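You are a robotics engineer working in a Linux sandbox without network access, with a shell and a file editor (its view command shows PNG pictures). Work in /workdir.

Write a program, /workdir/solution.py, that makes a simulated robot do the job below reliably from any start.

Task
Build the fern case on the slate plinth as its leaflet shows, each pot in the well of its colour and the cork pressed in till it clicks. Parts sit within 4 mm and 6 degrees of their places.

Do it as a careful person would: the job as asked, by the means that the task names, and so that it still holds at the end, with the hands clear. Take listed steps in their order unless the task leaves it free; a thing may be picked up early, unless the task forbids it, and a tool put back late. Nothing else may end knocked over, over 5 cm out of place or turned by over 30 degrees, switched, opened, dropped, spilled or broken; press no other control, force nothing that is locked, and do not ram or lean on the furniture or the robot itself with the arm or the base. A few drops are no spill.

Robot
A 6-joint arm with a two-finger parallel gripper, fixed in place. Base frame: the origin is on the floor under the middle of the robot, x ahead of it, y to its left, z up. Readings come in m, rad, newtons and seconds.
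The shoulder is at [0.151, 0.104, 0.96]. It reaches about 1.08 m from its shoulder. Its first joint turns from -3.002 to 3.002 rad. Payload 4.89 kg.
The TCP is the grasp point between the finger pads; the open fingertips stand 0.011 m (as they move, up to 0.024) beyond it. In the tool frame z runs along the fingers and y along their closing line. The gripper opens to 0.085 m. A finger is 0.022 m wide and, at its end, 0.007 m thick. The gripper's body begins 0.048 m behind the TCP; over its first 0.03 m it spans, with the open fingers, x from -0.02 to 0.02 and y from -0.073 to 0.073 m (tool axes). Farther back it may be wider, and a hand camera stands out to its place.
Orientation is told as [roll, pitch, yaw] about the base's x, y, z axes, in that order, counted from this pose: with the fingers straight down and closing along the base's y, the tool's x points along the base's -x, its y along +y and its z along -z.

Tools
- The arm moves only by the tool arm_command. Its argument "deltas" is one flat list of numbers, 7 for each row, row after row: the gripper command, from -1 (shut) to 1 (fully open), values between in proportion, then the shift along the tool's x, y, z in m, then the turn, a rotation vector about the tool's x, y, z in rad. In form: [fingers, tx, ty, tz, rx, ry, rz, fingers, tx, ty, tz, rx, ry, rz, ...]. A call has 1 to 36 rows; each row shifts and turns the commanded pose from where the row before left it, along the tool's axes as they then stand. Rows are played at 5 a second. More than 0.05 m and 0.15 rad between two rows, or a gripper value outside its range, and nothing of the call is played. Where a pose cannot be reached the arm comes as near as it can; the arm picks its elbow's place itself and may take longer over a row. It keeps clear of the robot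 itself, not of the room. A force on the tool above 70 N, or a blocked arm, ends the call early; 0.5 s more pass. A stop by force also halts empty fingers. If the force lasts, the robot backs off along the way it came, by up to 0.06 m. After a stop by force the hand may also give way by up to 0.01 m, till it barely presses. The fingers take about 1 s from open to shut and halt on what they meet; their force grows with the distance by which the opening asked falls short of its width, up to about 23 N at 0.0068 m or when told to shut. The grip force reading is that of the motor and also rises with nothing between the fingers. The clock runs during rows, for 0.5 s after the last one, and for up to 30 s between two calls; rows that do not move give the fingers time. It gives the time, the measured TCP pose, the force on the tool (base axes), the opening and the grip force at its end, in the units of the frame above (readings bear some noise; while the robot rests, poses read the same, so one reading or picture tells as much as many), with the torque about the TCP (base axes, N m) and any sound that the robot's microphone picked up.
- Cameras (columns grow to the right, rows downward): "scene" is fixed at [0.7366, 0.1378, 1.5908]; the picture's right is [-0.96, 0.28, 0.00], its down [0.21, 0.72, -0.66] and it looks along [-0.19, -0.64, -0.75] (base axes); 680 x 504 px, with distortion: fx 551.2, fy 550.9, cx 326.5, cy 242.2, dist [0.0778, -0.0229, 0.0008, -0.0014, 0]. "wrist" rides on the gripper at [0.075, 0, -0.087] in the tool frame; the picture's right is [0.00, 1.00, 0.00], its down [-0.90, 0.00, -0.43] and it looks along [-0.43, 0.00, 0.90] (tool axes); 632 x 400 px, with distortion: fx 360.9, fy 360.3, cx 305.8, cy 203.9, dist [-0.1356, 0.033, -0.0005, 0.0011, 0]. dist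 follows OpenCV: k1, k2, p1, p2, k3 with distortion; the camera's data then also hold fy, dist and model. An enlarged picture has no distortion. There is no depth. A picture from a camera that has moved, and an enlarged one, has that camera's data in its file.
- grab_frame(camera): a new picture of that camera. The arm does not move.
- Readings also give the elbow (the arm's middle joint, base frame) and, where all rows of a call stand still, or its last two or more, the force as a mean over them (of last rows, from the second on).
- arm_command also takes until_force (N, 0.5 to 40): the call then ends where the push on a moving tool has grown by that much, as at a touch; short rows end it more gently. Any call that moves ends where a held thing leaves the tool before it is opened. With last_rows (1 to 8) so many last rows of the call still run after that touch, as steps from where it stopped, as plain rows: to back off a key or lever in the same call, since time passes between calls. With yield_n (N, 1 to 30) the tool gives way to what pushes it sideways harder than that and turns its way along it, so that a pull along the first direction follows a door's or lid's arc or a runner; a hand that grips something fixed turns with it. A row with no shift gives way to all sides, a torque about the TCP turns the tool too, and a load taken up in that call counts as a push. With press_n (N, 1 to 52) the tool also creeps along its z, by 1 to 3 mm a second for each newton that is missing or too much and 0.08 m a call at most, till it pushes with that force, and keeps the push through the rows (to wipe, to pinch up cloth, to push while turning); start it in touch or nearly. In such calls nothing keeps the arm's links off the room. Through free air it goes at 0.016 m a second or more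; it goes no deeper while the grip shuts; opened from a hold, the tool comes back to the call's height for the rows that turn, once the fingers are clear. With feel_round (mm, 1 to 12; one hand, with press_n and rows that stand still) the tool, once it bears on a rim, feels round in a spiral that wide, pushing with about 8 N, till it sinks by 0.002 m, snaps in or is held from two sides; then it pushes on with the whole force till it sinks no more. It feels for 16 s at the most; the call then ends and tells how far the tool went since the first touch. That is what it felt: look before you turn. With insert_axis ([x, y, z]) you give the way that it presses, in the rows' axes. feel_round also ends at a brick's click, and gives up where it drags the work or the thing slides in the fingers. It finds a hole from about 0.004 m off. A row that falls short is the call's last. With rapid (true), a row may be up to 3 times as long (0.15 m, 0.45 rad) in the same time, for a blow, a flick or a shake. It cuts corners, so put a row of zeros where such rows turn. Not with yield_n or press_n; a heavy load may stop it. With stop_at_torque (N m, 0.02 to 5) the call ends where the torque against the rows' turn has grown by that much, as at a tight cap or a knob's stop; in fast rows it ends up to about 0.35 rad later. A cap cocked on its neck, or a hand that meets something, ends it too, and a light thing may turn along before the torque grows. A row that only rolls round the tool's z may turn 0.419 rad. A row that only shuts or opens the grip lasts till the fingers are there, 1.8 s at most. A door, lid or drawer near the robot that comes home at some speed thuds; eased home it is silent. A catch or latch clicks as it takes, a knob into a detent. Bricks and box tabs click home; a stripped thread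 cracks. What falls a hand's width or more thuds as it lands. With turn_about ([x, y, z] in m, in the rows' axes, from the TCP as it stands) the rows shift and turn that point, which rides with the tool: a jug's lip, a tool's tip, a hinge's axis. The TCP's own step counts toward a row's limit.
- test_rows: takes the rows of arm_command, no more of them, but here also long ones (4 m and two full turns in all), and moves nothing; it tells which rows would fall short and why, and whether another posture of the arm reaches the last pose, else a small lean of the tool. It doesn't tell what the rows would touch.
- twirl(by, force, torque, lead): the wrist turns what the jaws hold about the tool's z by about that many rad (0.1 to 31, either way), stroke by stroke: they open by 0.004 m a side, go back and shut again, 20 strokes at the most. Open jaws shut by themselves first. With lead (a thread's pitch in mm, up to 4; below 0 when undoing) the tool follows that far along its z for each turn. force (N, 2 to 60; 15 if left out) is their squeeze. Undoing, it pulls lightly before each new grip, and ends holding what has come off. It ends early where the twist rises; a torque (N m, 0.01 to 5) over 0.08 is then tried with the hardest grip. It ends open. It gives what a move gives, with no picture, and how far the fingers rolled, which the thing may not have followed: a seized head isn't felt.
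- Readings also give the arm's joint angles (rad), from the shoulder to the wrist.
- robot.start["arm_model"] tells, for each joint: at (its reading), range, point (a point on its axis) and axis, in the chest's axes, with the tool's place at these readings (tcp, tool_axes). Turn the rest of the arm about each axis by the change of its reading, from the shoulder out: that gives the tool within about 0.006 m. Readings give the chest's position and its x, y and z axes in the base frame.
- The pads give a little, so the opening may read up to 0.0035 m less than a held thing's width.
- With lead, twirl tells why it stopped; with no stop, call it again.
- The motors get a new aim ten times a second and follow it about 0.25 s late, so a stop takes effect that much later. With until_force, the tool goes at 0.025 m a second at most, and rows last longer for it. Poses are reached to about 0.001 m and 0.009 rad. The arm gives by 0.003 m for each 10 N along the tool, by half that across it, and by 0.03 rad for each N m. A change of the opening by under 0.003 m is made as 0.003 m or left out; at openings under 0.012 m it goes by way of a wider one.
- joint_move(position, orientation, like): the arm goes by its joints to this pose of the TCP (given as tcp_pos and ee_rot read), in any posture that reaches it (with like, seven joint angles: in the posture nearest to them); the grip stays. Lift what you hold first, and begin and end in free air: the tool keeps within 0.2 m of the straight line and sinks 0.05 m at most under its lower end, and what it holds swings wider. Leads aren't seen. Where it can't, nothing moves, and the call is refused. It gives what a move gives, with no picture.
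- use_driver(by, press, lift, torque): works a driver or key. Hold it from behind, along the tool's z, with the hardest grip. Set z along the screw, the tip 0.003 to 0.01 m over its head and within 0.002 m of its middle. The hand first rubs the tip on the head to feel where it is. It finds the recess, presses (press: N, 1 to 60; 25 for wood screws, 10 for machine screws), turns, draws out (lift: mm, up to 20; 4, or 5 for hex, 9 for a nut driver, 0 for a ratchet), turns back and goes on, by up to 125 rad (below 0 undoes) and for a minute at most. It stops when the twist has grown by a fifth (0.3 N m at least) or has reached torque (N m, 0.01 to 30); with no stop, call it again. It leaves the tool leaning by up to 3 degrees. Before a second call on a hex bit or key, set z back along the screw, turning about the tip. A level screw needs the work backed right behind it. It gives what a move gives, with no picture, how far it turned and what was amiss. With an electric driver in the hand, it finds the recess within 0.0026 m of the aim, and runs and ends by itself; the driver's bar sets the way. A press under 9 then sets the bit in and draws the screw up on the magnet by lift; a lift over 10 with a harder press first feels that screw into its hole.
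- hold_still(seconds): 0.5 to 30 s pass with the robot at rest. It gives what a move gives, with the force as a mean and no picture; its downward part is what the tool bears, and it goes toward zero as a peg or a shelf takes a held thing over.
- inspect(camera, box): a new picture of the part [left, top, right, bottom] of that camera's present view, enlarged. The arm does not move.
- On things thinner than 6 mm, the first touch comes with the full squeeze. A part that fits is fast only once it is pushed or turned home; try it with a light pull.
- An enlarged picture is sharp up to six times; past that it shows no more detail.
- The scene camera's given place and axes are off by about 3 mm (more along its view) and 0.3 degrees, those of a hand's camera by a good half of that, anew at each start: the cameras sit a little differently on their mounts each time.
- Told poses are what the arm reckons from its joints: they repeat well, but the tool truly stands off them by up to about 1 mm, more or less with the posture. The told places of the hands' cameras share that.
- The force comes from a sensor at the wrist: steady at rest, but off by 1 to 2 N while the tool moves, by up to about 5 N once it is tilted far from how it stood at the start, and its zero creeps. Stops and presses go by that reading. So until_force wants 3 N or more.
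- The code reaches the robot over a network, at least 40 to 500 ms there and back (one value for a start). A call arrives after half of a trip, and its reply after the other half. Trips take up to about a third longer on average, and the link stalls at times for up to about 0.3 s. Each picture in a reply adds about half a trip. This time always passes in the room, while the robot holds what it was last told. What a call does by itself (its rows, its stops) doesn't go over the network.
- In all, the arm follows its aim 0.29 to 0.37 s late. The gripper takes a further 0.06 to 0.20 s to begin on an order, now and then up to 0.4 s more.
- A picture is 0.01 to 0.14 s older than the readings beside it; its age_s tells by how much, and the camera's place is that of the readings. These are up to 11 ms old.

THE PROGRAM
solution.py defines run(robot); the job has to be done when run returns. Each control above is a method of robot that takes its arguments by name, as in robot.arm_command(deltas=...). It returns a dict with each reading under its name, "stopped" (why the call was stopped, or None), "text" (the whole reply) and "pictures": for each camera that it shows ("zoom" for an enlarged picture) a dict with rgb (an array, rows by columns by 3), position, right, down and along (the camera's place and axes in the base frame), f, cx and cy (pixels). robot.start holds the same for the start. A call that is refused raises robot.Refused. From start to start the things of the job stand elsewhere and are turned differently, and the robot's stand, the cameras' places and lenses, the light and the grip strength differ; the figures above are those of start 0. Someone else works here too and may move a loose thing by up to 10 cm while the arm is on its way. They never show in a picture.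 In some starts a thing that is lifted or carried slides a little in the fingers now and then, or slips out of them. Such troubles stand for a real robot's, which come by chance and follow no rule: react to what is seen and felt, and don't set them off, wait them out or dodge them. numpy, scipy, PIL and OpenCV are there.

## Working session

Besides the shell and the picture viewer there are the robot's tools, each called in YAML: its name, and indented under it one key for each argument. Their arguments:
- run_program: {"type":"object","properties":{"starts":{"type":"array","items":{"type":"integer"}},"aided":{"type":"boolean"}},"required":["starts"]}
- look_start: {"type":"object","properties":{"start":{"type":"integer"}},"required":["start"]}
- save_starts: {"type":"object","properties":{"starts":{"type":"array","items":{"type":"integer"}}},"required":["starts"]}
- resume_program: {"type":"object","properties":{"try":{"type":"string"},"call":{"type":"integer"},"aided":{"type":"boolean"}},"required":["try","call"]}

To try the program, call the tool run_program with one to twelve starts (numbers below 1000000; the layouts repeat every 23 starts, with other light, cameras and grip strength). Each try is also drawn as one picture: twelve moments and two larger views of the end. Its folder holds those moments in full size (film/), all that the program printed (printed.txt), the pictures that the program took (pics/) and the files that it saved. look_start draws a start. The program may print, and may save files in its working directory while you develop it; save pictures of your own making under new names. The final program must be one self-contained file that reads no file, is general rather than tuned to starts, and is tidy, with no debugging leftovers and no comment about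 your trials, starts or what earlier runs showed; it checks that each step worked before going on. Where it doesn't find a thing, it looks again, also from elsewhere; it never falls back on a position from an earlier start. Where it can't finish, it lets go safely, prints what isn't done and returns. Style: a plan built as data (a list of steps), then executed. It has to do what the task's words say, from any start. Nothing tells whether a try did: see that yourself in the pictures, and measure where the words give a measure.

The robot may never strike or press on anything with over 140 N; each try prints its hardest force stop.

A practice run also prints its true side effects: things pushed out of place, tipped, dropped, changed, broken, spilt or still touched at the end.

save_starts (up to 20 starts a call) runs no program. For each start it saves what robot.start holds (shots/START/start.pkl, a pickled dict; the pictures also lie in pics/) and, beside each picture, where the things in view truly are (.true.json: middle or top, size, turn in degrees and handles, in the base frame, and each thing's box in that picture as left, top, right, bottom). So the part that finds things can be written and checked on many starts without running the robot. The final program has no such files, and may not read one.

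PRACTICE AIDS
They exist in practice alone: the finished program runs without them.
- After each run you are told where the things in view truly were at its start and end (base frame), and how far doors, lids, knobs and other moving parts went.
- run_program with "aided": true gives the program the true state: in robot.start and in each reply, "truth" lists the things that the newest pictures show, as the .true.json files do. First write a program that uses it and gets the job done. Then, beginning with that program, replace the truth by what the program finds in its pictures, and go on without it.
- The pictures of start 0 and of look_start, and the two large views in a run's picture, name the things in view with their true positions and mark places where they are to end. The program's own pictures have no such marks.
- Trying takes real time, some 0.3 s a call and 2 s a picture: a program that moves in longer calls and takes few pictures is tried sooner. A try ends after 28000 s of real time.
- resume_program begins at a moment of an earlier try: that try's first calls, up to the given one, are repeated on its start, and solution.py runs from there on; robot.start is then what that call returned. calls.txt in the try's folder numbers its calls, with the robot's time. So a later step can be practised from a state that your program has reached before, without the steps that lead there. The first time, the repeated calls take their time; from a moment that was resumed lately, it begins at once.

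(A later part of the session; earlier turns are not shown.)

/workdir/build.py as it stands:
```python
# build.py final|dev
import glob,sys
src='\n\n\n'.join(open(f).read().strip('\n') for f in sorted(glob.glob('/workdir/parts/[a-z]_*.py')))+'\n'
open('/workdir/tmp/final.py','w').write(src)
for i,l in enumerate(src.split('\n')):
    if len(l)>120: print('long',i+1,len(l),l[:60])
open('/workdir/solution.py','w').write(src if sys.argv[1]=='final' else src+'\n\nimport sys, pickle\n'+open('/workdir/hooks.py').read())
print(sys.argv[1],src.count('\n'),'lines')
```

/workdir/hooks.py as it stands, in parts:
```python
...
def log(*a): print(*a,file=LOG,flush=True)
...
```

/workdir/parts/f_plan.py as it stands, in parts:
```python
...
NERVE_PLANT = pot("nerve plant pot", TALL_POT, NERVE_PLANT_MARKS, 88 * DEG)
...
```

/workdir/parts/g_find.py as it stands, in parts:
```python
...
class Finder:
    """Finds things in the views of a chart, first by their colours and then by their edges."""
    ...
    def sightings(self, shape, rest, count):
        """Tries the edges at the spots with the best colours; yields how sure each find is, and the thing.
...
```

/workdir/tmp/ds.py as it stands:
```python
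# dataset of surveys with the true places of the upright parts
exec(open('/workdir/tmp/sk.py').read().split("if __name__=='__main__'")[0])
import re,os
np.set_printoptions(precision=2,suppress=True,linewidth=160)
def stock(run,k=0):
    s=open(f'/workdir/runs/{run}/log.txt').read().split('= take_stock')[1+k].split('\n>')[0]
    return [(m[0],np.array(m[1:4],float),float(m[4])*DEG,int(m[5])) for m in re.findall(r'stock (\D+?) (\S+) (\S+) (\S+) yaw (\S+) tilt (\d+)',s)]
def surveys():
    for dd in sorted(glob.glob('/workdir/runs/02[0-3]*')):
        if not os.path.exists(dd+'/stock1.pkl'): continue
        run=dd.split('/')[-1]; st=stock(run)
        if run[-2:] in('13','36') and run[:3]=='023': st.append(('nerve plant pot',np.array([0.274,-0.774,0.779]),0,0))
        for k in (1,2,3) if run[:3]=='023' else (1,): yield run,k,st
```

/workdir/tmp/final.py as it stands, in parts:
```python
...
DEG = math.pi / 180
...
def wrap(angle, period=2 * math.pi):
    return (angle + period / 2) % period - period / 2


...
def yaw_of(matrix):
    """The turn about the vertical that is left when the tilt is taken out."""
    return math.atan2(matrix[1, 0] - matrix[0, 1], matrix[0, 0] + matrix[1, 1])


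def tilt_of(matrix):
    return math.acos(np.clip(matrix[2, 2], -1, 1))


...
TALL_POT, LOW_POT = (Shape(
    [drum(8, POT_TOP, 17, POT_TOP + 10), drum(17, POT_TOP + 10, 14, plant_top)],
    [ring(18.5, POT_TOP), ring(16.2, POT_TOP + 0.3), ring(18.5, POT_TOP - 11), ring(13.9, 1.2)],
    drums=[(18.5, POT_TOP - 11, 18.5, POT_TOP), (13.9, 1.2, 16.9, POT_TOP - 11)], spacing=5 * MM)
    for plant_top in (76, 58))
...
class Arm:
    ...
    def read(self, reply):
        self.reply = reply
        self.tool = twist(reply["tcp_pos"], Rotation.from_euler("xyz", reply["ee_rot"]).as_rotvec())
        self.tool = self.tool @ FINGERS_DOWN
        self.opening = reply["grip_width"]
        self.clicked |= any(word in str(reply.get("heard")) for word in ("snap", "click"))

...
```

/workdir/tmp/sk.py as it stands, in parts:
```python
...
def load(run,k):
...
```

```bash
cd /workdir; cat > tmp/q10.py <<'EOF'
exec(open('/workdir/tmp/ds.py').read())
jobs=[]
for dd in sorted(glob.glob('/workdir/runs/019*')+glob.glob('/workdir/runs/020*')):
    run=dd.split('/')[-1]; n=open(dd+'/log.txt').read().count('= take_stock')
    for k in range(1,n):
        if not os.path.exists(f'{dd}/stock{k+1}.pkl'): continue
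        st=[s for s in stock(run,k) if s[0]=='nerve plant pot' and s[3]>10]
        if st: jobs.append((run,k+1,st[0]))
for i,(run,k,(n,P,yaw,tilt)) in enumerate(jobs):
    room,chart,d=load(run,k); room.things=[t for t in room.things if t.kind is not NERVE_PLANT]
    f=Finder(room,chart); out=sorted(((s,t) for r in NERVE_PLANT.rests for s,t in f.sightings(TALL_POT,r,8)),key=lambda e:-e[0])
    print(run,k,[('%.3f'%s,'%.0f mm'%(np.linalg.norm(t.middle-P)*1e3),'t%.0f'%(tilt_of(t.place)/DEG),'y%.0f'%(wrap(yaw_of(t.place)-yaw)/DEG)) for s,t in out[:3]],flush=True)
EOF
python tmp/q10.py
```

```text
019_start101 4 [('0.064', '0 mm', 't89', 'y0'), ('0.027', '4 mm', 't87', 'y-179')]
019_start102 3 [('0.035', '0 mm', 't91', 'y0'), ('0.026', '7 mm', 't88', 'y-180'), ('0.014', '41 mm', 't90', 'y0')]
019_start103 3 [('0.053', '0 mm', 't89', 'y-0'), ('0.029', '4 mm', 't90', 'y-180')]
020_start102 4 [('0.042', '0 mm', 't88', 'y-0')]
020_start102 5 [('0.040', '1 mm', 't88', 'y-1'), ('0.025', '35 mm', 't89', 'y177')]
020_start102 6 [('0.038', '2 mm', 't90', 'y0')]
020_start116 3 [('0.050', '0 mm', 't90', 'y0'), ('0.028', '4 mm', 't88', 'y-179')]
020_start119 3 [('0.061', '0 mm', 't90', 'y-0')]
020_start121 3 [('0.072', '0 mm', 't89', 'y0'), ('0.029', '4 mm', 't88', 'y-180')]
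```

```bash
cd /workdir; ls exp.py 2>&1; python build.py final
```

```text
ls: cannot access 'exp.py': No such file or directory
final 1825 lines
```

run_program:
  starts: [18,19,20,21,22,59,60]

```text
start 18: the program ran to its end; ended at 693 s after 372 calls; force stops 0; side effects: none; picture: runs/024_start18/film.png
truly, at the start (base frame, m): slate plinth middle [0.643, -0.386, 0.755], turned 117.0 degrees; fern pot middle [0.289, -0.532, 0.778], turned 148.0 degrees; nerve plant pot middle [0.441, -0.257, 0.778], turned -59.0 degrees; moss pot middle [0.46, -0.642, 0.769], turned -63.0 degrees; corner post middle [0.667, -0.105, 0.819], turned -42.0 degrees; corner post middle [0.633, -0.142, 0.819], turned -132.0 degrees; corner post middle [0.6, -0.179, 0.819], turned -132.0 degrees; corner post middle [0.566, -0.216, 0.819], turned 138.0 degrees; clear pane middle [0.862, -0.136, 0.803], turned -42.0 degrees; clear pane middle [0.832, -0.169, 0.803], turned -42.0 degrees; clear pane middle [0.803, -0.201, 0.803], turned -42.0 degrees; clear pane middle [0.773, -0.234, 0.803], turned -42.0 degrees; oak frame middle [0.385, -0.43, 0.748], turned -116.0 degrees; glazed roof middle [0.538, -0.561, 0.78], turned -137.0 degrees; vent cork middle [0.425, -0.766, 0.753], turned -34.0 degrees
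truly, at the end (base frame, m): slate plinth middle [0.643, -0.386, 0.755], turned 117.0 degrees; fern pot middle [0.635, -0.418, 0.799], turned 175.0 degrees; nerve plant pot middle [0.612, -0.373, 0.799], turned -62.0 degrees; moss pot middle [0.665, -0.374, 0.79], turned 9.0 degrees; corner post middle [0.562, -0.359, 0.824], turned -64.0 degrees; corner post middle [0.723, -0.412, 0.824], turned 117.0 degrees; corner post middle [0.616, -0.467, 0.824], turned 27.0 degrees; corner post middle [0.669, -0.305, 0.824], turned -153.0 degrees; clear pane middle [0.616, -0.333, 0.826], turned 27.0 degrees; clear pane middle [0.696, -0.36, 0.826], turned -63.0 degrees; clear pane middle [0.669, -0.44, 0.826], turned 27.0 degrees; clear pane middle [0.589, -0.412, 0.826], turned -64.0 degrees; oak frame middle [0.643, -0.386, 0.89], turned -153.0 degrees; glazed roof middle [0.642, -0.386, 0.93], turned -154.0 degrees; vent cork middle [0.642, -0.386, 0.973], turned 7.0 degrees; fern case leaflet middle [0.743, -0.667, 0.873], turned -130.0 degrees
The fern case is built.

start 19: the program ran to its end; ended at 777 s after 387 calls; force stops 0; side effects: none; picture: runs/024_start19/film.png
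truly, at the start (base frame, m): slate plinth middle [0.52, -0.399, 0.755], turned -54.0 degrees; fern pot middle [0.215, -0.614, 0.778], turned 35.0 degrees; nerve plant pot middle [0.147, -0.57, 0.778], turned -125.0 degrees; moss pot middle [0.258, -0.761, 0.769], turned -151.0 degrees; corner post middle [0.648, -0.117, 0.819], turned -38.0 degrees; corner post middle [0.617, -0.156, 0.819], turned -128.0 degrees; corner post middle [0.587, -0.196, 0.819], turned -128.0 degrees; corner post middle [0.556, -0.235, 0.819], turned 142.0 degrees; clear pane middle [0.793, -0.271, 0.803], turned -58.0 degrees; clear pane middle [0.756, -0.294, 0.803], turned -58.0 degrees; clear pane middle [0.718, -0.317, 0.803], turned -58.0 degrees; clear pane middle [0.681, -0.34, 0.803], turned -58.0 degrees; oak frame middle [0.33, -0.489, 0.748], turned -122.0 degrees; glazed roof middle [0.427, -0.68, 0.78], turned -55.0 degrees; vent cork middle [0.356, -0.845, 0.753], turned 162.0 degrees
truly, at the end (base frame, m): slate plinth middle [0.52, -0.399, 0.755], turned -54.0 degrees; fern pot middle [0.521, -0.366, 0.799], turned 56.0 degrees; nerve plant pot middle [0.552, -0.406, 0.799], turned -87.0 degrees; moss pot middle [0.499, -0.414, 0.79], turned -24.0 degrees; corner post middle [0.532, -0.314, 0.824], turned -144.0 degrees; corner post middle [0.435, -0.386, 0.824], turned -54.0 degrees; corner post middle [0.603, -0.411, 0.824], turned 126.0 degrees; corner post middle [0.507, -0.482, 0.824], turned 37.0 degrees; clear pane middle [0.554, -0.447, 0.826], turned -143.0 degrees; clear pane middle [0.471, -0.435, 0.826], turned -54.0 degrees; clear pane middle [0.483, -0.351, 0.826], turned 36.0 degrees; clear pane middle [0.568, -0.363, 0.826], turned -54.0 degrees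; oak frame middle [0.52, -0.399, 0.89], turned -54.0 degrees; glazed roof middle [0.52, -0.4, 0.93], turned -54.0 degrees; vent cork middle [0.52, -0.4, 0.973], turned -176.0 degrees; post holder middle [0.602, -0.176, 0.753], turned -128.0 degrees
The fern case is built.

start 20: the program ran to its end; ended at 726 s after 359 calls; force stops 0; side effects: none; picture: runs/024_start20/film.png
truly, at the start (base frame, m): slate plinth middle [0.656, -0.452, 0.755], turned -24.0 degrees; fern pot middle [0.709, -0.619, 0.778], turned -167.0 degrees; nerve plant pot middle [0.305, -0.632, 0.778], turned -110.0 degrees; moss pot middle [0.387, -0.766, 0.769], turned 18.0 degrees; corner post middle [0.815, -0.183, 0.819], turned -47.0 degrees; corner post middle [0.778, -0.217, 0.819], turned -137.0 degrees; corner post middle [0.741, -0.251, 0.819], turned -137.0 degrees; corner post middle [0.705, -0.285, 0.819], turned 133.0 degrees; clear pane middle [0.912, -0.295, 0.803], turned -27.0 degrees; clear pane middle [0.892, -0.334, 0.803], turned -27.0 degrees; clear pane middle [0.872, -0.373, 0.803], turned -27.0 degrees; clear pane middle [0.852, -0.412, 0.803], turned -27.0 degrees; oak frame middle [0.482, -0.575, 0.748], turned -135.0 degrees; glazed roof middle [0.606, -0.694, 0.78], turned -140.0 degrees; vent cork middle [0.457, -0.778, 0.753], turned -101.0 degrees
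truly, at the end (base frame, m): slate plinth middle [0.656, -0.452, 0.755], turned -24.0 degrees; fern pot middle [0.642, -0.422, 0.799], turned -177.0 degrees; nerve plant pot middle [0.688, -0.443, 0.799], turned -74.0 degrees; moss pot middle [0.646, -0.475, 0.79], turned -21.0 degrees; corner post middle [0.626, -0.373, 0.824], turned -114.0 degrees; corner post middle [0.687, -0.532, 0.824], turned 66.0 degrees; corner post middle [0.736, -0.422, 0.824], turned 156.0 degrees; corner post middle [0.577, -0.482, 0.824], turned -24.0 degrees; clear pane middle [0.711, -0.478, 0.826], turned 66.0 degrees; clear pane middle [0.632, -0.508, 0.826], turned -24.0 degrees; clear pane middle [0.601, -0.428, 0.826], turned -114.0 degrees; clear pane middle [0.682, -0.398, 0.826], turned -24.0 degrees; oak frame middle [0.656, -0.452, 0.89], turned -114.0 degrees; glazed roof middle [0.657, -0.452, 0.93], turned -114.0 degrees; vent cork middle [0.657, -0.452, 0.973], turned -65.0 degrees; post holder middle [0.76, -0.234, 0.753], turned -137.0 degrees
The fern case is built.

start 21: the program ran to its end; ended at 688 s after 389 calls; force stops 0; side effects: none; picture: runs/024_start21/film.png
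truly, at the start (base frame, m): slate plinth middle [0.589, -0.455, 0.755], turned -157.0 degrees; fern pot middle [0.361, -0.761, 0.778], turned 49.0 degrees; nerve plant pot middle [0.293, -0.709, 0.778], turned -123.0 degrees; moss pot middle [0.454, -0.821, 0.769], turned -40.0 degrees; corner post middle [0.768, -0.203, 0.819], turned -39.0 degrees; corner post middle [0.737, -0.242, 0.819], turned -129.0 degrees; corner post middle [0.706, -0.281, 0.819], turned -129.0 degrees; corner post middle [0.674, -0.32, 0.819], turned 141.0 degrees; clear pane middle [0.892, -0.321, 0.803], turned -61.0 degrees; clear pane middle [0.853, -0.342, 0.803], turned -61.0 degrees; clear pane middle [0.815, -0.364, 0.803], turned -61.0 degrees; clear pane middle [0.776, -0.385, 0.803], turned -61.0 degrees; oak frame middle [0.335, -0.569, 0.748], turned -130.0 degrees; glazed roof middle [0.502, -0.648, 0.78], turned -133.0 degrees; vent cork middle [0.713, -0.6, 0.753], turned -95.0 degrees
truly, at the end (base frame, m): slate plinth middle [0.589, -0.455, 0.755], turned -157.0 degrees; fern pot middle [0.62, -0.463, 0.799], turned 73.0 degrees; nerve plant pot middle [0.575, -0.483, 0.799], turned -39.0 degrees; moss pot middle [0.579, -0.431, 0.79], turned -47.0 degrees; corner post middle [0.558, -0.533, 0.824], turned 24.0 degrees; corner post middle [0.668, -0.486, 0.824], turned 113.0 degrees; corner post middle [0.51, -0.423, 0.824], turned -67.0 degrees; corner post middle [0.62, -0.376, 0.824], turned -156.0 degrees; clear pane middle [0.645, -0.431, 0.826], turned -66.0 degrees; clear pane middle [0.533, -0.478, 0.826], turned -66.0 degrees; clear pane middle [0.565, -0.4, 0.826], turned 23.0 degrees; clear pane middle [0.613, -0.51, 0.826], turned 23.0 degrees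; oak frame middle [0.588, -0.454, 0.89], turned -157.0 degrees; glazed roof middle [0.589, -0.454, 0.93], turned -157.0 degrees; vent cork middle [0.589, -0.454, 0.973], turned -103.0 degrees; post holder middle [0.722, -0.262, 0.753], turned -129.0 degrees
The fern case is built.

start 22: the program ran to its end; ended at 655 s after 365 calls; force stops 0; side effects: none; picture: runs/024_start22/film.png
truly, at the start (base frame, m): slate plinth middle [0.514, -0.48, 0.755], turned -140.0 degrees; fern pot middle [0.38, -0.824, 0.778], turned 150.0 degrees; nerve plant pot middle [0.23, -0.756, 0.778], turned 97.0 degrees; corner post middle [0.629, -0.187, 0.819], turned -26.0 degrees; corner post middle [0.607, -0.232, 0.819], turned -116.0 degrees; corner post middle [0.585, -0.277, 0.819], turned -116.0 degrees; corner post middle [0.563, -0.322, 0.819], turned 154.0 degrees; clear pane middle [0.81, -0.281, 0.803], turned -52.0 degrees; clear pane middle [0.776, -0.308, 0.803], turned -52.0 degrees; clear pane middle [0.741, -0.335, 0.803], turned -52.0 degrees; clear pane middle [0.706, -0.361, 0.803], turned -52.0 degrees; oak frame middle [0.326, -0.557, 0.748], turned -129.0 degrees; glazed roof middle [0.444, -0.702, 0.78], turned -125.0 degrees; vent cork middle [0.407, -0.88, 0.753], turned 79.0 degrees; post holder middle [0.596, -0.255, 0.753], turned -116.0 degrees
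truly, at the end (base frame, m): slate plinth middle [0.514, -0.48, 0.755], turned -140.0 degrees; fern pot middle [0.547, -0.48, 0.799], turned 176.0 degrees; nerve plant pot middle [0.508, -0.512, 0.799], turned 78.0 degrees; moss pot middle [0.497, -0.461, 0.79], turned 171.0 degrees; corner post middle [0.507, -0.564, 0.824], turned 40.0 degrees; corner post middle [0.599, -0.487, 0.824], turned 130.0 degrees; corner post middle [0.429, -0.473, 0.824], turned -50.0 degrees; corner post middle [0.521, -0.396, 0.824], turned -140.0 degrees; clear pane middle [0.468, -0.518, 0.826], turned -50.0 degrees; clear pane middle [0.475, -0.435, 0.826], turned -140.0 degrees; clear pane middle [0.559, -0.441, 0.826], turned -50.0 degrees; clear pane middle [0.553, -0.526, 0.826], turned -140.0 degrees; oak frame middle [0.514, -0.48, 0.89], turned -140.0 degrees; glazed roof middle [0.513, -0.48, 0.93], turned -140.0 degrees; vent cork middle [0.513, -0.48, 0.973], turned 134.0 degrees; post holder middle [0.596, -0.255, 0.753], turned -116.0 degrees
The fern case is built.

start 59: the program ran to its end; ended at 667 s after 383 calls; force stops 0; side effects: none; picture: runs/024_start59/film.png
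truly, at the start (base frame, m): slate plinth middle [0.588, -0.444, 0.755], turned 123.0 degrees; fern pot middle [0.208, -0.615, 0.778], turned -29.0 degrees; nerve plant pot middle [0.274, -0.773, 0.778], turned -116.0 degrees; moss pot middle [0.236, -0.709, 0.769], turned -154.0 degrees; corner post middle [0.673, -0.131, 0.819], turned -64.0 degrees; corner post middle [0.628, -0.152, 0.819], turned -154.0 degrees; corner post middle [0.583, -0.174, 0.819], turned -154.0 degrees; corner post middle [0.538, -0.196, 0.819], turned 116.0 degrees; clear pane middle [0.79, -0.223, 0.803], turned -29.0 degrees; clear pane middle [0.769, -0.261, 0.803], turned -29.0 degrees; clear pane middle [0.748, -0.3, 0.803], turned -29.0 degrees; clear pane middle [0.727, -0.338, 0.803], turned -29.0 degrees; oak frame middle [0.329, -0.461, 0.748], turned -131.0 degrees; glazed roof middle [0.469, -0.624, 0.78], turned -161.0 degrees; vent cork middle [0.617, -0.804, 0.753], turned 134.0 degrees
truly, at the end (base frame, m): slate plinth middle [0.588, -0.444, 0.755], turned 123.0 degrees; fern pot middle [0.583, -0.475, 0.799], turned 4.0 degrees; nerve plant pot middle [0.556, -0.433, 0.799], turned -68.0 degrees; moss pot middle [0.609, -0.429, 0.79], turned -30.0 degrees; corner post middle [0.605, -0.361, 0.824], turned -146.0 degrees; corner post middle [0.671, -0.461, 0.824], turned 123.0 degrees; corner post middle [0.57, -0.527, 0.824], turned 33.0 degrees; corner post middle [0.505, -0.426, 0.824], turned -57.0 degrees; clear pane middle [0.555, -0.394, 0.826], turned 33.0 degrees; clear pane middle [0.638, -0.411, 0.826], turned -57.0 degrees; clear pane middle [0.62, -0.494, 0.826], turned 34.0 degrees; clear pane middle [0.538, -0.477, 0.826], turned -57.0 degrees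; oak frame middle [0.588, -0.444, 0.89], turned -147.0 degrees; glazed roof middle [0.588, -0.444, 0.93], turned -147.0 degrees; vent cork middle [0.588, -0.444, 0.973], turned 93.0 degrees; fern case leaflet middle [0.808, -0.589, 0.873], turned -134.0 degrees
roof: it isn't where it was
The fern case is built.

start 60: the program ran to its end; ended at 737 s after 411 calls; force stops 0; side effects: none; picture: runs/024_start60/film.png
truly, at the start (base frame, m): slate plinth middle [0.627, -0.386, 0.755], turned 129.0 degrees; fern pot middle [0.259, -0.567, 0.778], turned -2.0 degrees; nerve plant pot middle [0.448, -0.215, 0.778], turned -82.0 degrees; moss pot middle [0.463, -0.737, 0.769], turned -86.0 degrees; corner post middle [0.687, -0.04, 0.819], turned -54.0 degrees; corner post middle [0.647, -0.069, 0.819], turned -144.0 degrees; corner post middle [0.606, -0.099, 0.819], turned -144.0 degrees; corner post middle [0.565, -0.128, 0.819], turned 126.0 degrees; clear pane middle [0.842, -0.113, 0.803], turned -14.0 degrees; clear pane middle [0.831, -0.156, 0.803], turned -14.0 degrees; clear pane middle [0.82, -0.199, 0.803], turned -14.0 degrees; clear pane middle [0.809, -0.241, 0.803], turned -14.0 degrees; oak frame middle [0.35, -0.392, 0.748], turned -31.0 degrees; glazed roof middle [0.48, -0.545, 0.78], turned -152.0 degrees; vent cork middle [0.323, -0.632, 0.753], turned 123.0 degrees
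truly, at the end (base frame, m): slate plinth middle [0.627, -0.386, 0.755], turned 129.0 degrees; fern pot middle [0.626, -0.418, 0.799], turned 37.0 degrees; nerve plant pot middle [0.595, -0.379, 0.799], turned -87.0 degrees; moss pot middle [0.647, -0.37, 0.79], turned 27.0 degrees; corner post middle [0.636, -0.301, 0.824], turned -141.0 degrees; corner post middle [0.711, -0.395, 0.824], turned 128.0 degrees; corner post middle [0.618, -0.47, 0.824], turned 39.0 degrees; corner post middle [0.542, -0.377, 0.824], turned -51.0 degrees; clear pane middle [0.59, -0.338, 0.826], turned 39.0 degrees; clear pane middle [0.674, -0.349, 0.826], turned -52.0 degrees; clear pane middle [0.664, -0.432, 0.826], turned 39.0 degrees; clear pane middle [0.58, -0.424, 0.826], turned -51.0 degrees; oak frame middle [0.627, -0.386, 0.89], turned -51.0 degrees; glazed roof middle [0.627, -0.386, 0.93], turned -51.0 degrees; vent cork middle [0.627, -0.386, 0.973], turned 143.0 degrees; fern case leaflet middle [0.765, -0.577, 0.873], turned -141.0 degrees
roof: it slipped out of the fingers
The fern case is built.
```

```bash
cd /workdir && ls && wc -l solution.py && md5sum solution.py && ls runs 2>/dev/null | tail -5
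```

```text
__pycache__
build.py
devlib.py
dv.py
fv.py
hooks.py
meas.py
mont.py
parts
pics
rm.py
runs
shots
solution.py
start0
sub.py
sv.py
tmp
1825 solution.py
4f04427bad62ae879e21cd588d5e3aa7  solution.py
024_start20
024_start21
024_start22
024_start59
024_start60
```

run_program:
  starts: [41,42,43,44,45,58,61,62]

```text
start 41: the program ran to its end; ended at 689 s after 396 calls; force stops 0; side effects: none; picture: runs/025_start41/film.png
truly, at the start (base frame, m): slate plinth middle [0.643, -0.386, 0.755], turned 117.0 degrees; fern pot middle [0.289, -0.532, 0.778], turned 148.0 degrees; nerve plant pot middle [0.441, -0.257, 0.778], turned -59.0 degrees; moss pot middle [0.46, -0.642, 0.769], turned -63.0 degrees; corner post middle [0.667, -0.105, 0.819], turned -42.0 degrees; corner post middle [0.633, -0.142, 0.819], turned -132.0 degrees; corner post middle [0.6, -0.179, 0.819], turned -132.0 degrees; corner post middle [0.566, -0.216, 0.819], turned 138.0 degrees; clear pane middle [0.862, -0.136, 0.803], turned -42.0 degrees; clear pane middle [0.832, -0.169, 0.803], turned -42.0 degrees; clear pane middle [0.803, -0.201, 0.803], turned -42.0 degrees; clear pane middle [0.773, -0.234, 0.803], turned -42.0 degrees; oak frame middle [0.385, -0.43, 0.748], turned -116.0 degrees; glazed roof middle [0.538, -0.561, 0.78], turned -137.0 degrees; vent cork middle [0.425, -0.766, 0.753], turned -34.0 degrees; post holder middle [0.617, -0.16, 0.753], turned -132.0 degrees
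truly, at the end (base frame, m): slate plinth middle [0.643, -0.386, 0.755], turned 117.0 degrees; fern pot middle [0.635, -0.417, 0.799], turned 175.0 degrees; nerve plant pot middle [0.613, -0.373, 0.799], turned -62.0 degrees; moss pot middle [0.665, -0.374, 0.79], turned 8.0 degrees; corner post middle [0.562, -0.359, 0.824], turned -64.0 degrees; corner post middle [0.723, -0.413, 0.824], turned 117.0 degrees; corner post middle [0.67, -0.305, 0.824], turned -154.0 degrees; corner post middle [0.616, -0.467, 0.824], turned 27.0 degrees; clear pane middle [0.616, -0.332, 0.826], turned 26.0 degrees; clear pane middle [0.697, -0.36, 0.826], turned -64.0 degrees; clear pane middle [0.67, -0.44, 0.826], turned 26.0 degrees; clear pane middle [0.589, -0.414, 0.826], turned -63.0 degrees; oak frame middle [0.643, -0.386, 0.89], turned -153.0 degrees; glazed roof middle [0.643, -0.386, 0.93], turned -153.0 degrees; vent cork middle [0.643, -0.386, 0.973], turned -8.0 degrees; fern case leaflet middle [0.743, -0.667, 0.873], turned -130.0 degrees
The fern case is built.

start 42: the program ran to its end; ended at 782 s after 381 calls; force stops 0; side effects: none; picture: runs/025_start42/film.png
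truly, at the start (base frame, m): slate plinth middle [0.519, -0.399, 0.755], turned -54.0 degrees; fern pot middle [0.215, -0.614, 0.778], turned 35.0 degrees; nerve plant pot middle [0.146, -0.57, 0.778], turned -125.0 degrees; moss pot middle [0.258, -0.761, 0.769], turned -151.0 degrees; corner post middle [0.648, -0.117, 0.819], turned -38.0 degrees; corner post middle [0.617, -0.156, 0.819], turned -128.0 degrees; corner post middle [0.587, -0.196, 0.819], turned -128.0 degrees; corner post middle [0.556, -0.235, 0.819], turned 142.0 degrees; clear pane middle [0.793, -0.271, 0.803], turned -58.0 degrees; clear pane middle [0.755, -0.294, 0.803], turned -58.0 degrees; clear pane middle [0.718, -0.317, 0.803], turned -58.0 degrees; clear pane middle [0.681, -0.341, 0.803], turned -58.0 degrees; oak frame middle [0.33, -0.489, 0.748], turned -122.0 degrees; glazed roof middle [0.427, -0.681, 0.78], turned -55.0 degrees; vent cork middle [0.356, -0.845, 0.753], turned 162.0 degrees; post holder middle [0.602, -0.176, 0.753], turned -128.0 degrees
truly, at the end (base frame, m): slate plinth middle [0.519, -0.399, 0.755], turned -54.0 degrees; fern pot middle [0.522, -0.366, 0.799], turned 56.0 degrees; nerve plant pot middle [0.551, -0.406, 0.799], turned -88.0 degrees; moss pot middle [0.499, -0.413, 0.79], turned -25.0 degrees; corner post middle [0.532, -0.315, 0.824], turned -144.0 degrees; corner post middle [0.436, -0.386, 0.824], turned -53.0 degrees; corner post middle [0.603, -0.411, 0.824], turned 126.0 degrees; corner post middle [0.506, -0.482, 0.824], turned 36.0 degrees; clear pane middle [0.554, -0.447, 0.826], turned 36.0 degrees; clear pane middle [0.471, -0.434, 0.826], turned -54.0 degrees; clear pane middle [0.483, -0.35, 0.826], turned 36.0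 degrees; clear pane middle [0.568, -0.363, 0.826], turned -54.0 degrees; oak frame middle [0.519, -0.398, 0.89], turned -144.0 degrees; glazed roof middle [0.518, -0.399, 0.93], turned -53.0 degrees; vent cork middle [0.518, -0.399, 0.973], turned -158.0 degrees; pane holder middle [0.736, -0.306, 0.753], turned -148.0 degrees
The fern case is built.

start 43: the program ran to its end; ended at 307 s after 133 calls; force stops 0; side effects: none; picture: runs/025_start43/film.png
truly, at the start (base frame, m): slate plinth middle [0.656, -0.452, 0.755], turned -24.0 degrees; fern pot middle [0.709, -0.62, 0.778], turned -167.0 degrees; nerve plant pot middle [0.305, -0.633, 0.778], turned -110.0 degrees; moss pot middle [0.387, -0.766, 0.769], turned 18.0 degrees; corner post middle [0.814, -0.183, 0.819], turned -47.0 degrees; corner post middle [0.778, -0.217, 0.819], turned -137.0 degrees; corner post middle [0.741, -0.251, 0.819], turned -137.0 degrees; corner post middle [0.705, -0.285, 0.819], turned 133.0 degrees; clear pane middle [0.912, -0.295, 0.803], turned -27.0 degrees; clear pane middle [0.892, -0.334, 0.803], turned -27.0 degrees; clear pane middle [0.872, -0.373, 0.803], turned -27.0 degrees; clear pane middle [0.852, -0.413, 0.803], turned -27.0 degrees; oak frame middle [0.482, -0.575, 0.748], turned -135.0 degrees; glazed roof middle [0.606, -0.694, 0.78], turned -140.0 degrees; vent cork middle [0.457, -0.778, 0.753], turned -101.0 degrees
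truly, at the end (base frame, m): slate plinth middle [0.656, -0.452, 0.755], turned -24.0 degrees; fern pot middle [0.709, -0.62, 0.778], turned -167.0 degrees; nerve plant pot middle [0.305, -0.633, 0.778], turned -110.0 degrees; moss pot middle [0.387, -0.766, 0.769], turned 18.0 degrees; corner post middle [0.814, -0.183, 0.819], turned -47.0 degrees; corner post middle [0.778, -0.217, 0.819], turned -137.0 degrees; corner post middle [0.741, -0.251, 0.819], turned -137.0 degrees; corner post middle [0.705, -0.285, 0.819], turned 133.0 degrees; clear pane middle [0.912, -0.295, 0.803], turned -27.0 degrees; clear pane middle [0.892, -0.334, 0.803], turned -27.0 degrees; clear pane middle [0.872, -0.373, 0.803], turned -27.0 degrees; clear pane middle [0.852, -0.413, 0.803], turned -27.0 degrees; oak frame middle [0.482, -0.575, 0.748], turned -135.0 degrees; glazed roof middle [0.606, -0.694, 0.78], turned -140.0 degrees; vent cork middle [0.457, -0.778, 0.753], turned -101.0 degrees
fern pot: it isn't found
fern pot: it isn't found
fern pot: it isn't found
fern pot: it isn't found
fern pot: it isn't found
fern pot: it isn't found
Stopped, for it isn't found. Not done: fern pot, nerve plant pot, moss pot, front left post, front right post, back right post, back left post, back pane, left pane, front pane, right pane, oak frame, roof, cork.

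start 44: the program ran to its end; ended at 711 s after 385 calls; force stops 0; side effects: none; picture: runs/025_start44/film.png
truly, at the start (base frame, m): slate plinth middle [0.589, -0.455, 0.755], turned -157.0 degrees; fern pot middle [0.361, -0.761, 0.778], turned 49.0 degrees; nerve plant pot middle [0.292, -0.709, 0.778], turned -123.0 degrees; moss pot middle [0.454, -0.821, 0.769], turned -40.0 degrees; corner post middle [0.768, -0.203, 0.819], turned -39.0 degrees; corner post middle [0.737, -0.242, 0.819], turned -129.0 degrees; corner post middle [0.706, -0.281, 0.819], turned -129.0 degrees; corner post middle [0.674, -0.32, 0.819], turned 141.0 degrees; clear pane middle [0.892, -0.321, 0.803], turned -61.0 degrees; clear pane middle [0.853, -0.342, 0.803], turned -61.0 degrees; clear pane middle [0.815, -0.364, 0.803], turned -61.0 degrees; clear pane middle [0.776, -0.385, 0.803], turned -61.0 degrees; oak frame middle [0.335, -0.569, 0.748], turned -130.0 degrees; glazed roof middle [0.502, -0.648, 0.78], turned -133.0 degrees; vent cork middle [0.713, -0.601, 0.753], turned -95.0 degrees
truly, at the end (base frame, m): slate plinth middle [0.589, -0.455, 0.755], turned -157.0 degrees; fern pot middle [0.62, -0.464, 0.799], turned 72.0 degrees; nerve plant pot middle [0.575, -0.483, 0.799], turned -40.0 degrees; moss pot middle [0.579, -0.432, 0.79], turned -47.0 degrees; corner post middle [0.558, -0.534, 0.824], turned 23.0 degrees; corner post middle [0.668, -0.486, 0.824], turned 114.0 degrees; corner post middle [0.51, -0.423, 0.824], turned -67.0 degrees; corner post middle [0.62, -0.376, 0.824], turned -157.0 degrees; clear pane middle [0.534, -0.48, 0.826], turned -67.0 degrees; clear pane middle [0.566, -0.399, 0.826], turned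 24.0 degrees; clear pane middle [0.644, -0.43, 0.826], turned -67.0 degrees; clear pane middle [0.613, -0.509, 0.826], turned 24.0 degrees; oak frame middle [0.589, -0.455, 0.89], turned -157.0 degrees; glazed roof middle [0.589, -0.455, 0.93], turned -157.0 degrees; vent cork middle [0.589, -0.455, 0.973], turned -137.0 degrees; post holder middle [0.721, -0.262, 0.753], turned -129.0 degrees
The fern case is built.

start 45: the program ran to its end; ended at 716 s after 383 calls; force stops 0; side effects: none; picture: runs/025_start45/film.png
truly, at the start (base frame, m): slate plinth middle [0.514, -0.48, 0.755], turned -140.0 degrees; fern pot middle [0.38, -0.824, 0.778], turned 150.0 degrees; nerve plant pot middle [0.229, -0.756, 0.778], turned 97.0 degrees; moss pot middle [0.165, -0.658, 0.769], turned 131.0 degrees; corner post middle [0.629, -0.187, 0.819], turned -26.0 degrees; corner post middle [0.607, -0.232, 0.819], turned -116.0 degrees; corner post middle [0.585, -0.277, 0.819], turned -116.0 degrees; corner post middle [0.563, -0.322, 0.819], turned 154.0 degrees; clear pane middle [0.81, -0.281, 0.803], turned -52.0 degrees; clear pane middle [0.776, -0.308, 0.803], turned -52.0 degrees; clear pane middle [0.741, -0.335, 0.803], turned -52.0 degrees; clear pane middle [0.706, -0.362, 0.803], turned -52.0 degrees; oak frame middle [0.326, -0.557, 0.748], turned -129.0 degrees; glazed roof middle [0.444, -0.702, 0.78], turned -125.0 degrees; vent cork middle [0.406, -0.88, 0.753], turned 79.0 degrees; post holder middle [0.596, -0.255, 0.753], turned -116.0 degrees
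truly, at the end (base frame, m): slate plinth middle [0.514, -0.48, 0.755], turned -140.0 degrees; fern pot middle [0.546, -0.481, 0.799], turned 175.0 degrees; nerve plant pot middle [0.509, -0.512, 0.799], turned 63.0 degrees; moss pot middle [0.497, -0.462, 0.79], turned 171.0 degrees; corner post middle [0.506, -0.565, 0.824], turned 40.0 degrees; corner post middle [0.598, -0.487, 0.824], turned 131.0 degrees; corner post middle [0.429, -0.473, 0.824], turned -50.0 degrees; corner post middle [0.521, -0.396, 0.824], turned -140.0 degrees; clear pane middle [0.468, -0.52, 0.826], turned -50.0 degrees; clear pane middle [0.475, -0.435, 0.826], turned -140.0 degrees; clear pane middle [0.559, -0.442, 0.826], turned -50.0 degrees; clear pane middle [0.553, -0.526, 0.826], turned -140.0 degrees; oak frame middle [0.514, -0.481, 0.89], turned -140.0 degrees; glazed roof middle [0.514, -0.481, 0.93], turned -140.0 degrees; vent cork middle [0.514, -0.481, 0.973], turned 103.0 degrees; post holder middle [0.596, -0.255, 0.753], turned -116.0 degrees
The fern case is built.

start 58: the program ran to its end; ended at 768 s after 377 calls; force stops 0; side effects: none; picture: runs/025_start58/film.png
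truly, at the start (base frame, m): slate plinth middle [0.599, -0.377, 0.755], turned 138.0 degrees; fern pot middle [0.334, -0.661, 0.778], turned 56.0 degrees; nerve plant pot middle [0.274, -0.702, 0.778], turned -44.0 degrees; moss pot middle [0.476, -0.793, 0.769], turned 111.0 degrees; corner post middle [0.688, -0.08, 0.819], turned -62.0 degrees; corner post middle [0.644, -0.103, 0.819], turned -152.0 degrees; corner post middle [0.6, -0.126, 0.819], turned -152.0 degrees; corner post middle [0.555, -0.15, 0.819], turned 118.0 degrees; clear pane middle [0.814, -0.23, 0.803], turned -49.0 degrees; clear pane middle [0.781, -0.259, 0.803], turned -49.0 degrees; clear pane middle [0.748, -0.288, 0.803], turned -49.0 degrees; clear pane middle [0.715, -0.317, 0.803], turned -49.0 degrees; oak frame middle [0.291, -0.446, 0.748], turned -156.0 degrees; glazed roof middle [0.478, -0.55, 0.78], turned -140.0 degrees; vent cork middle [0.388, -0.632, 0.753], turned 37.0 degrees; post holder middle [0.622, -0.115, 0.753], turned -152.0 degrees
truly, at the end (base frame, m): slate plinth middle [0.599, -0.377, 0.755], turned 138.0 degrees; fern pot middle [0.603, -0.41, 0.799], turned 122.0 degrees; nerve plant pot middle [0.566, -0.376, 0.799], turned 33.0 degrees; moss pot middle [0.615, -0.359, 0.79], turned 57.0 degrees; corner post middle [0.595, -0.292, 0.824], turned -132.0 degrees; corner post middle [0.684, -0.373, 0.824], turned 138.0 degrees; corner post middle [0.603, -0.462, 0.824], turned 48.0 degrees; corner post middle [0.514, -0.381, 0.824], turned -43.0 degrees; clear pane middle [0.644, -0.417, 0.826], turned -132.0 degrees; clear pane middle [0.559, -0.423, 0.826], turned -43.0 degrees; clear pane middle [0.64, -0.334, 0.826], turned -42.0 degrees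; clear pane middle [0.555, -0.336, 0.826], turned -132.0 degrees; oak frame middle [0.599, -0.377, 0.89], turned -133.0 degrees; glazed roof middle [0.599, -0.378, 0.93], turned -132.0 degrees; vent cork middle [0.599, -0.378, 0.973], turned 70.0 degrees; fern case leaflet middle [0.797, -0.561, 0.873], turned -145.0 degrees
The fern case is built.

start 61: the program ran to its end; ended at 796 s after 371 calls; force stops 0; side effects: none; picture: runs/025_start61/film.png
truly, at the start (base frame, m): slate plinth middle [0.668, -0.463, 0.755], turned 23.0 degrees; fern pot middle [0.483, -0.768, 0.778], turned 123.0 degrees; nerve plant pot middle [0.244, -0.55, 0.778], turned 120.0 degrees; moss pot middle [0.342, -0.798, 0.769], turned 26.0 degrees; corner post middle [0.775, -0.148, 0.819], turned -55.0 degrees; corner post middle [0.734, -0.177, 0.819], turned -145.0 degrees; corner post middle [0.693, -0.206, 0.819], turned -145.0 degrees; corner post middle [0.652, -0.235, 0.819], turned 125.0 degrees; clear pane middle [0.911, -0.265, 0.803], turned -52.0 degrees; clear pane middle [0.876, -0.292, 0.803], turned -52.0 degrees; clear pane middle [0.841, -0.319, 0.803], turned -52.0 degrees; clear pane middle [0.807, -0.346, 0.803], turned -52.0 degrees; oak frame middle [0.373, -0.515, 0.748], turned -133.0 degrees; glazed roof middle [0.532, -0.624, 0.78], turned -139.0 degrees; vent cork middle [0.313, -0.631, 0.753], turned -12.0 degrees; post holder middle [0.714, -0.192, 0.753], turned -145.0 degrees
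truly, at the end (base frame, m): slate plinth middle [0.668, -0.463, 0.755], turned 23.0 degrees; fern pot middle [0.636, -0.453, 0.799], turned 147.0 degrees; nerve plant pot middle [0.683, -0.434, 0.799], turned -157.0 degrees; moss pot middle [0.678, -0.485, 0.79], turned -71.0 degrees; corner post middle [0.589, -0.431, 0.824], turned -67.0 degrees; corner post middle [0.747, -0.494, 0.824], turned 113.0 degrees; corner post middle [0.7, -0.384, 0.824], turned -157.0 degrees; corner post middle [0.636, -0.541, 0.824], turned 23.0 degrees; clear pane middle [0.723, -0.438, 0.826], turned -67.0 degrees; clear pane middle [0.692, -0.517, 0.826], turned 23.0 degrees; clear pane middle [0.613, -0.486, 0.826], turned -67.0 degrees; clear pane middle [0.644, -0.407, 0.826], turned 23.0 degrees; oak frame middle [0.668, -0.462, 0.89], turned -157.0 degrees; glazed roof middle [0.667, -0.463, 0.93], turned -157.0 degrees; vent cork middle [0.667, -0.463, 0.973], turned 11.0 degrees; fern case leaflet middle [0.788, -0.682, 0.873], turned -136.0 degrees
The fern case is built.

start 62: the program ran to its end; ended at 687 s after 362 calls; force stops 0; side effects: none; picture: runs/025_start62/film.png
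truly, at the start (base frame, m): slate plinth middle [0.572, -0.448, 0.755], turned -125.0 degrees; nerve plant pot middle [0.674, -0.553, 0.778], turned -170.0 degrees; moss pot middle [0.314, -0.787, 0.769], turned -1.0 degrees; corner post middle [0.729, -0.159, 0.819], turned -50.0 degrees; corner post middle [0.691, -0.191, 0.819], turned -140.0 degrees; corner post middle [0.652, -0.223, 0.819], turned -140.0 degrees; corner post middle [0.614, -0.255, 0.819], turned 130.0 degrees; clear pane middle [0.869, -0.303, 0.803], turned -30.0 degrees; clear pane middle [0.848, -0.341, 0.803], turned -30.0 degrees; clear pane middle [0.826, -0.379, 0.803], turned -30.0 degrees; clear pane middle [0.804, -0.418, 0.803], turned -30.0 degrees; oak frame middle [0.362, -0.557, 0.748], turned -44.0 degrees; glazed roof middle [0.496, -0.691, 0.78], turned -157.0 degrees; vent cork middle [0.419, -0.801, 0.753], turned -84.0 degrees; post holder middle [0.671, -0.207, 0.753], turned -140.0 degrees
truly, at the end (base frame, m): slate plinth middle [0.572, -0.448, 0.755], turned -125.0 degrees; fern pot middle [0.603, -0.438, 0.799], turned 51.0 degrees; nerve plant pot middle [0.575, -0.48, 0.799], turned 140.0 degrees; moss pot middle [0.551, -0.433, 0.79], turned 39.0 degrees; corner post middle [0.557, -0.364, 0.824], turned -125.0 degrees; corner post middle [0.587, -0.531, 0.824], turned 55.0 degrees; corner post middle [0.655, -0.433, 0.824], turned 145.0 degrees; corner post middle [0.488, -0.462, 0.824], turned -35.0 degrees; clear pane middle [0.537, -0.497, 0.826], turned -35.0 degrees; clear pane middle [0.523, -0.414, 0.826], turned -125.0 degrees; clear pane middle [0.606, -0.399, 0.826], turned -35.0 degrees; clear pane middle [0.621, -0.482, 0.826], turned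 -125.0 degrees; oak frame middle [0.572, -0.448, 0.89], turned -35.0 degrees; glazed roof middle [0.572, -0.448, 0.93], turned -125.0 degrees; vent cork middle [0.572, -0.448, 0.973], turned -59.0 degrees
The fern case is built.
```

View /workdir/runs/025_start43/film.png

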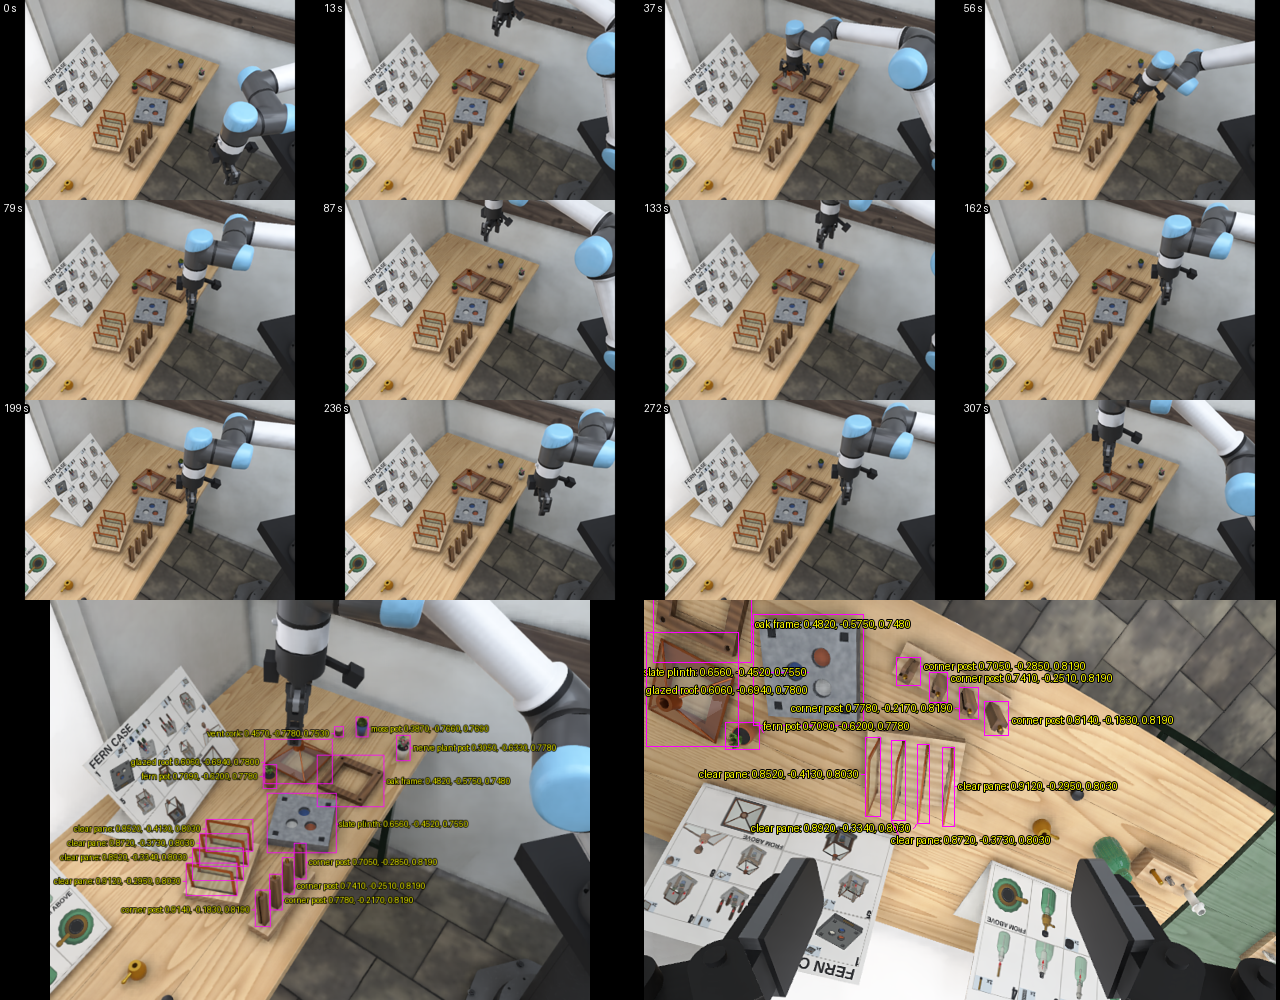

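```bash
cd /workdir && ls runs/025_start43 runs/025_start43/pics | head -80 && head -40 runs/025_start43/calls.txt && wc -l parts/*
```

```text
runs/025_start43:
calls.txt
film
film.png
pics
printed.txt
solution.py

runs/025_start43/pics:
000_scene.json
000_scene.png
000_wrist.json
000_wrist.png
005_wrist.json
005_wrist.png
006_scene.json
006_scene.png
008_wrist.json
008_wrist.png
010_wrist.json
010_wrist.png
013_wrist.json
013_wrist.png
014_scene.json
014_scene.png
016_wrist.json
016_wrist.png
019_wrist.json
019_wrist.png
022_zoom.json
022_zoom.png
026_zoom.json
026_zoom.png
030_zoom.json
030_zoom.png
033_zoom.json
033_zoom.png
037_zoom.json
037_zoom.png
039_zoom.json
039_zoom.png
044_wrist.json
044_wrist.png
045_scene.json
045_scene.png
047_wrist.json
047_wrist.png
049_wrist.json
049_wrist.png
052_wrist.json
052_wrist.png
053_scene.json
053_scene.png
055_wrist.json
055_wrist.png
058_wrist.json
058_wrist.png
064_wrist.json
064_wrist.png
065_scene.json
065_scene.png
067_wrist.json
067_wrist.png
069_wrist.json
069_wrist.png
072_wrist.json
072_wrist.png
073_scene.json
073_scene.png
075_wrist.json
075_wrist.png
077_wrist.json
077_wrist.png
083_wrist.json
083_wrist.png
084_scene.json
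084_scene.png
086_wrist.json
086_wrist.png
088_wrist.json
1 1.6 s arm_command
2 2.6 s arm_command
3 5.2 s arm_command
4 5.5 s grab_frame
5 5.8 s grab_frame
6 8.0 s arm_command
7 8.2 s grab_frame
8 10.3 s arm_command
9 10.5 s grab_frame
10 12.8 s arm_command
11 13.1 s grab_frame
12 13.4 s grab_frame
13 15.8 s arm_command
14 16.1 s grab_frame
15 18.4 s arm_command
16 18.6 s grab_frame
17 37.2 s arm_command
18 37.5 s inspect
19 42.8 s arm_command
20 47.4 s arm_command
21 47.6 s inspect
22 50.8 s arm_command
23 55.7 s arm_command
24 56.0 s inspect
25 57.8 s arm_command
26 58.0 s inspect
27 63.4 s arm_command
28 68.3 s arm_command
29 68.5 s inspect
30 69.3 s inspect
31 72.4 s arm_command
32 73.5 s arm_command
33 78.7 s arm_command
34 79.0 s grab_frame
35 79.3 s grab_frame
36 81.4 s arm_command
37 81.7 s grab_frame
38 83.8 s arm_command
39 84.0 s grab_frame
40 86.4 s arm_command
  129 parts/a_base.py
  194 parts/b_shapes.py
  185 parts/c_arm.py
  291 parts/d_vision.py
  154 parts/e_detect.py
  354 parts/f_plan.py
   91 parts/g_find.py
  427 parts/h_job.py
 1825 total
```

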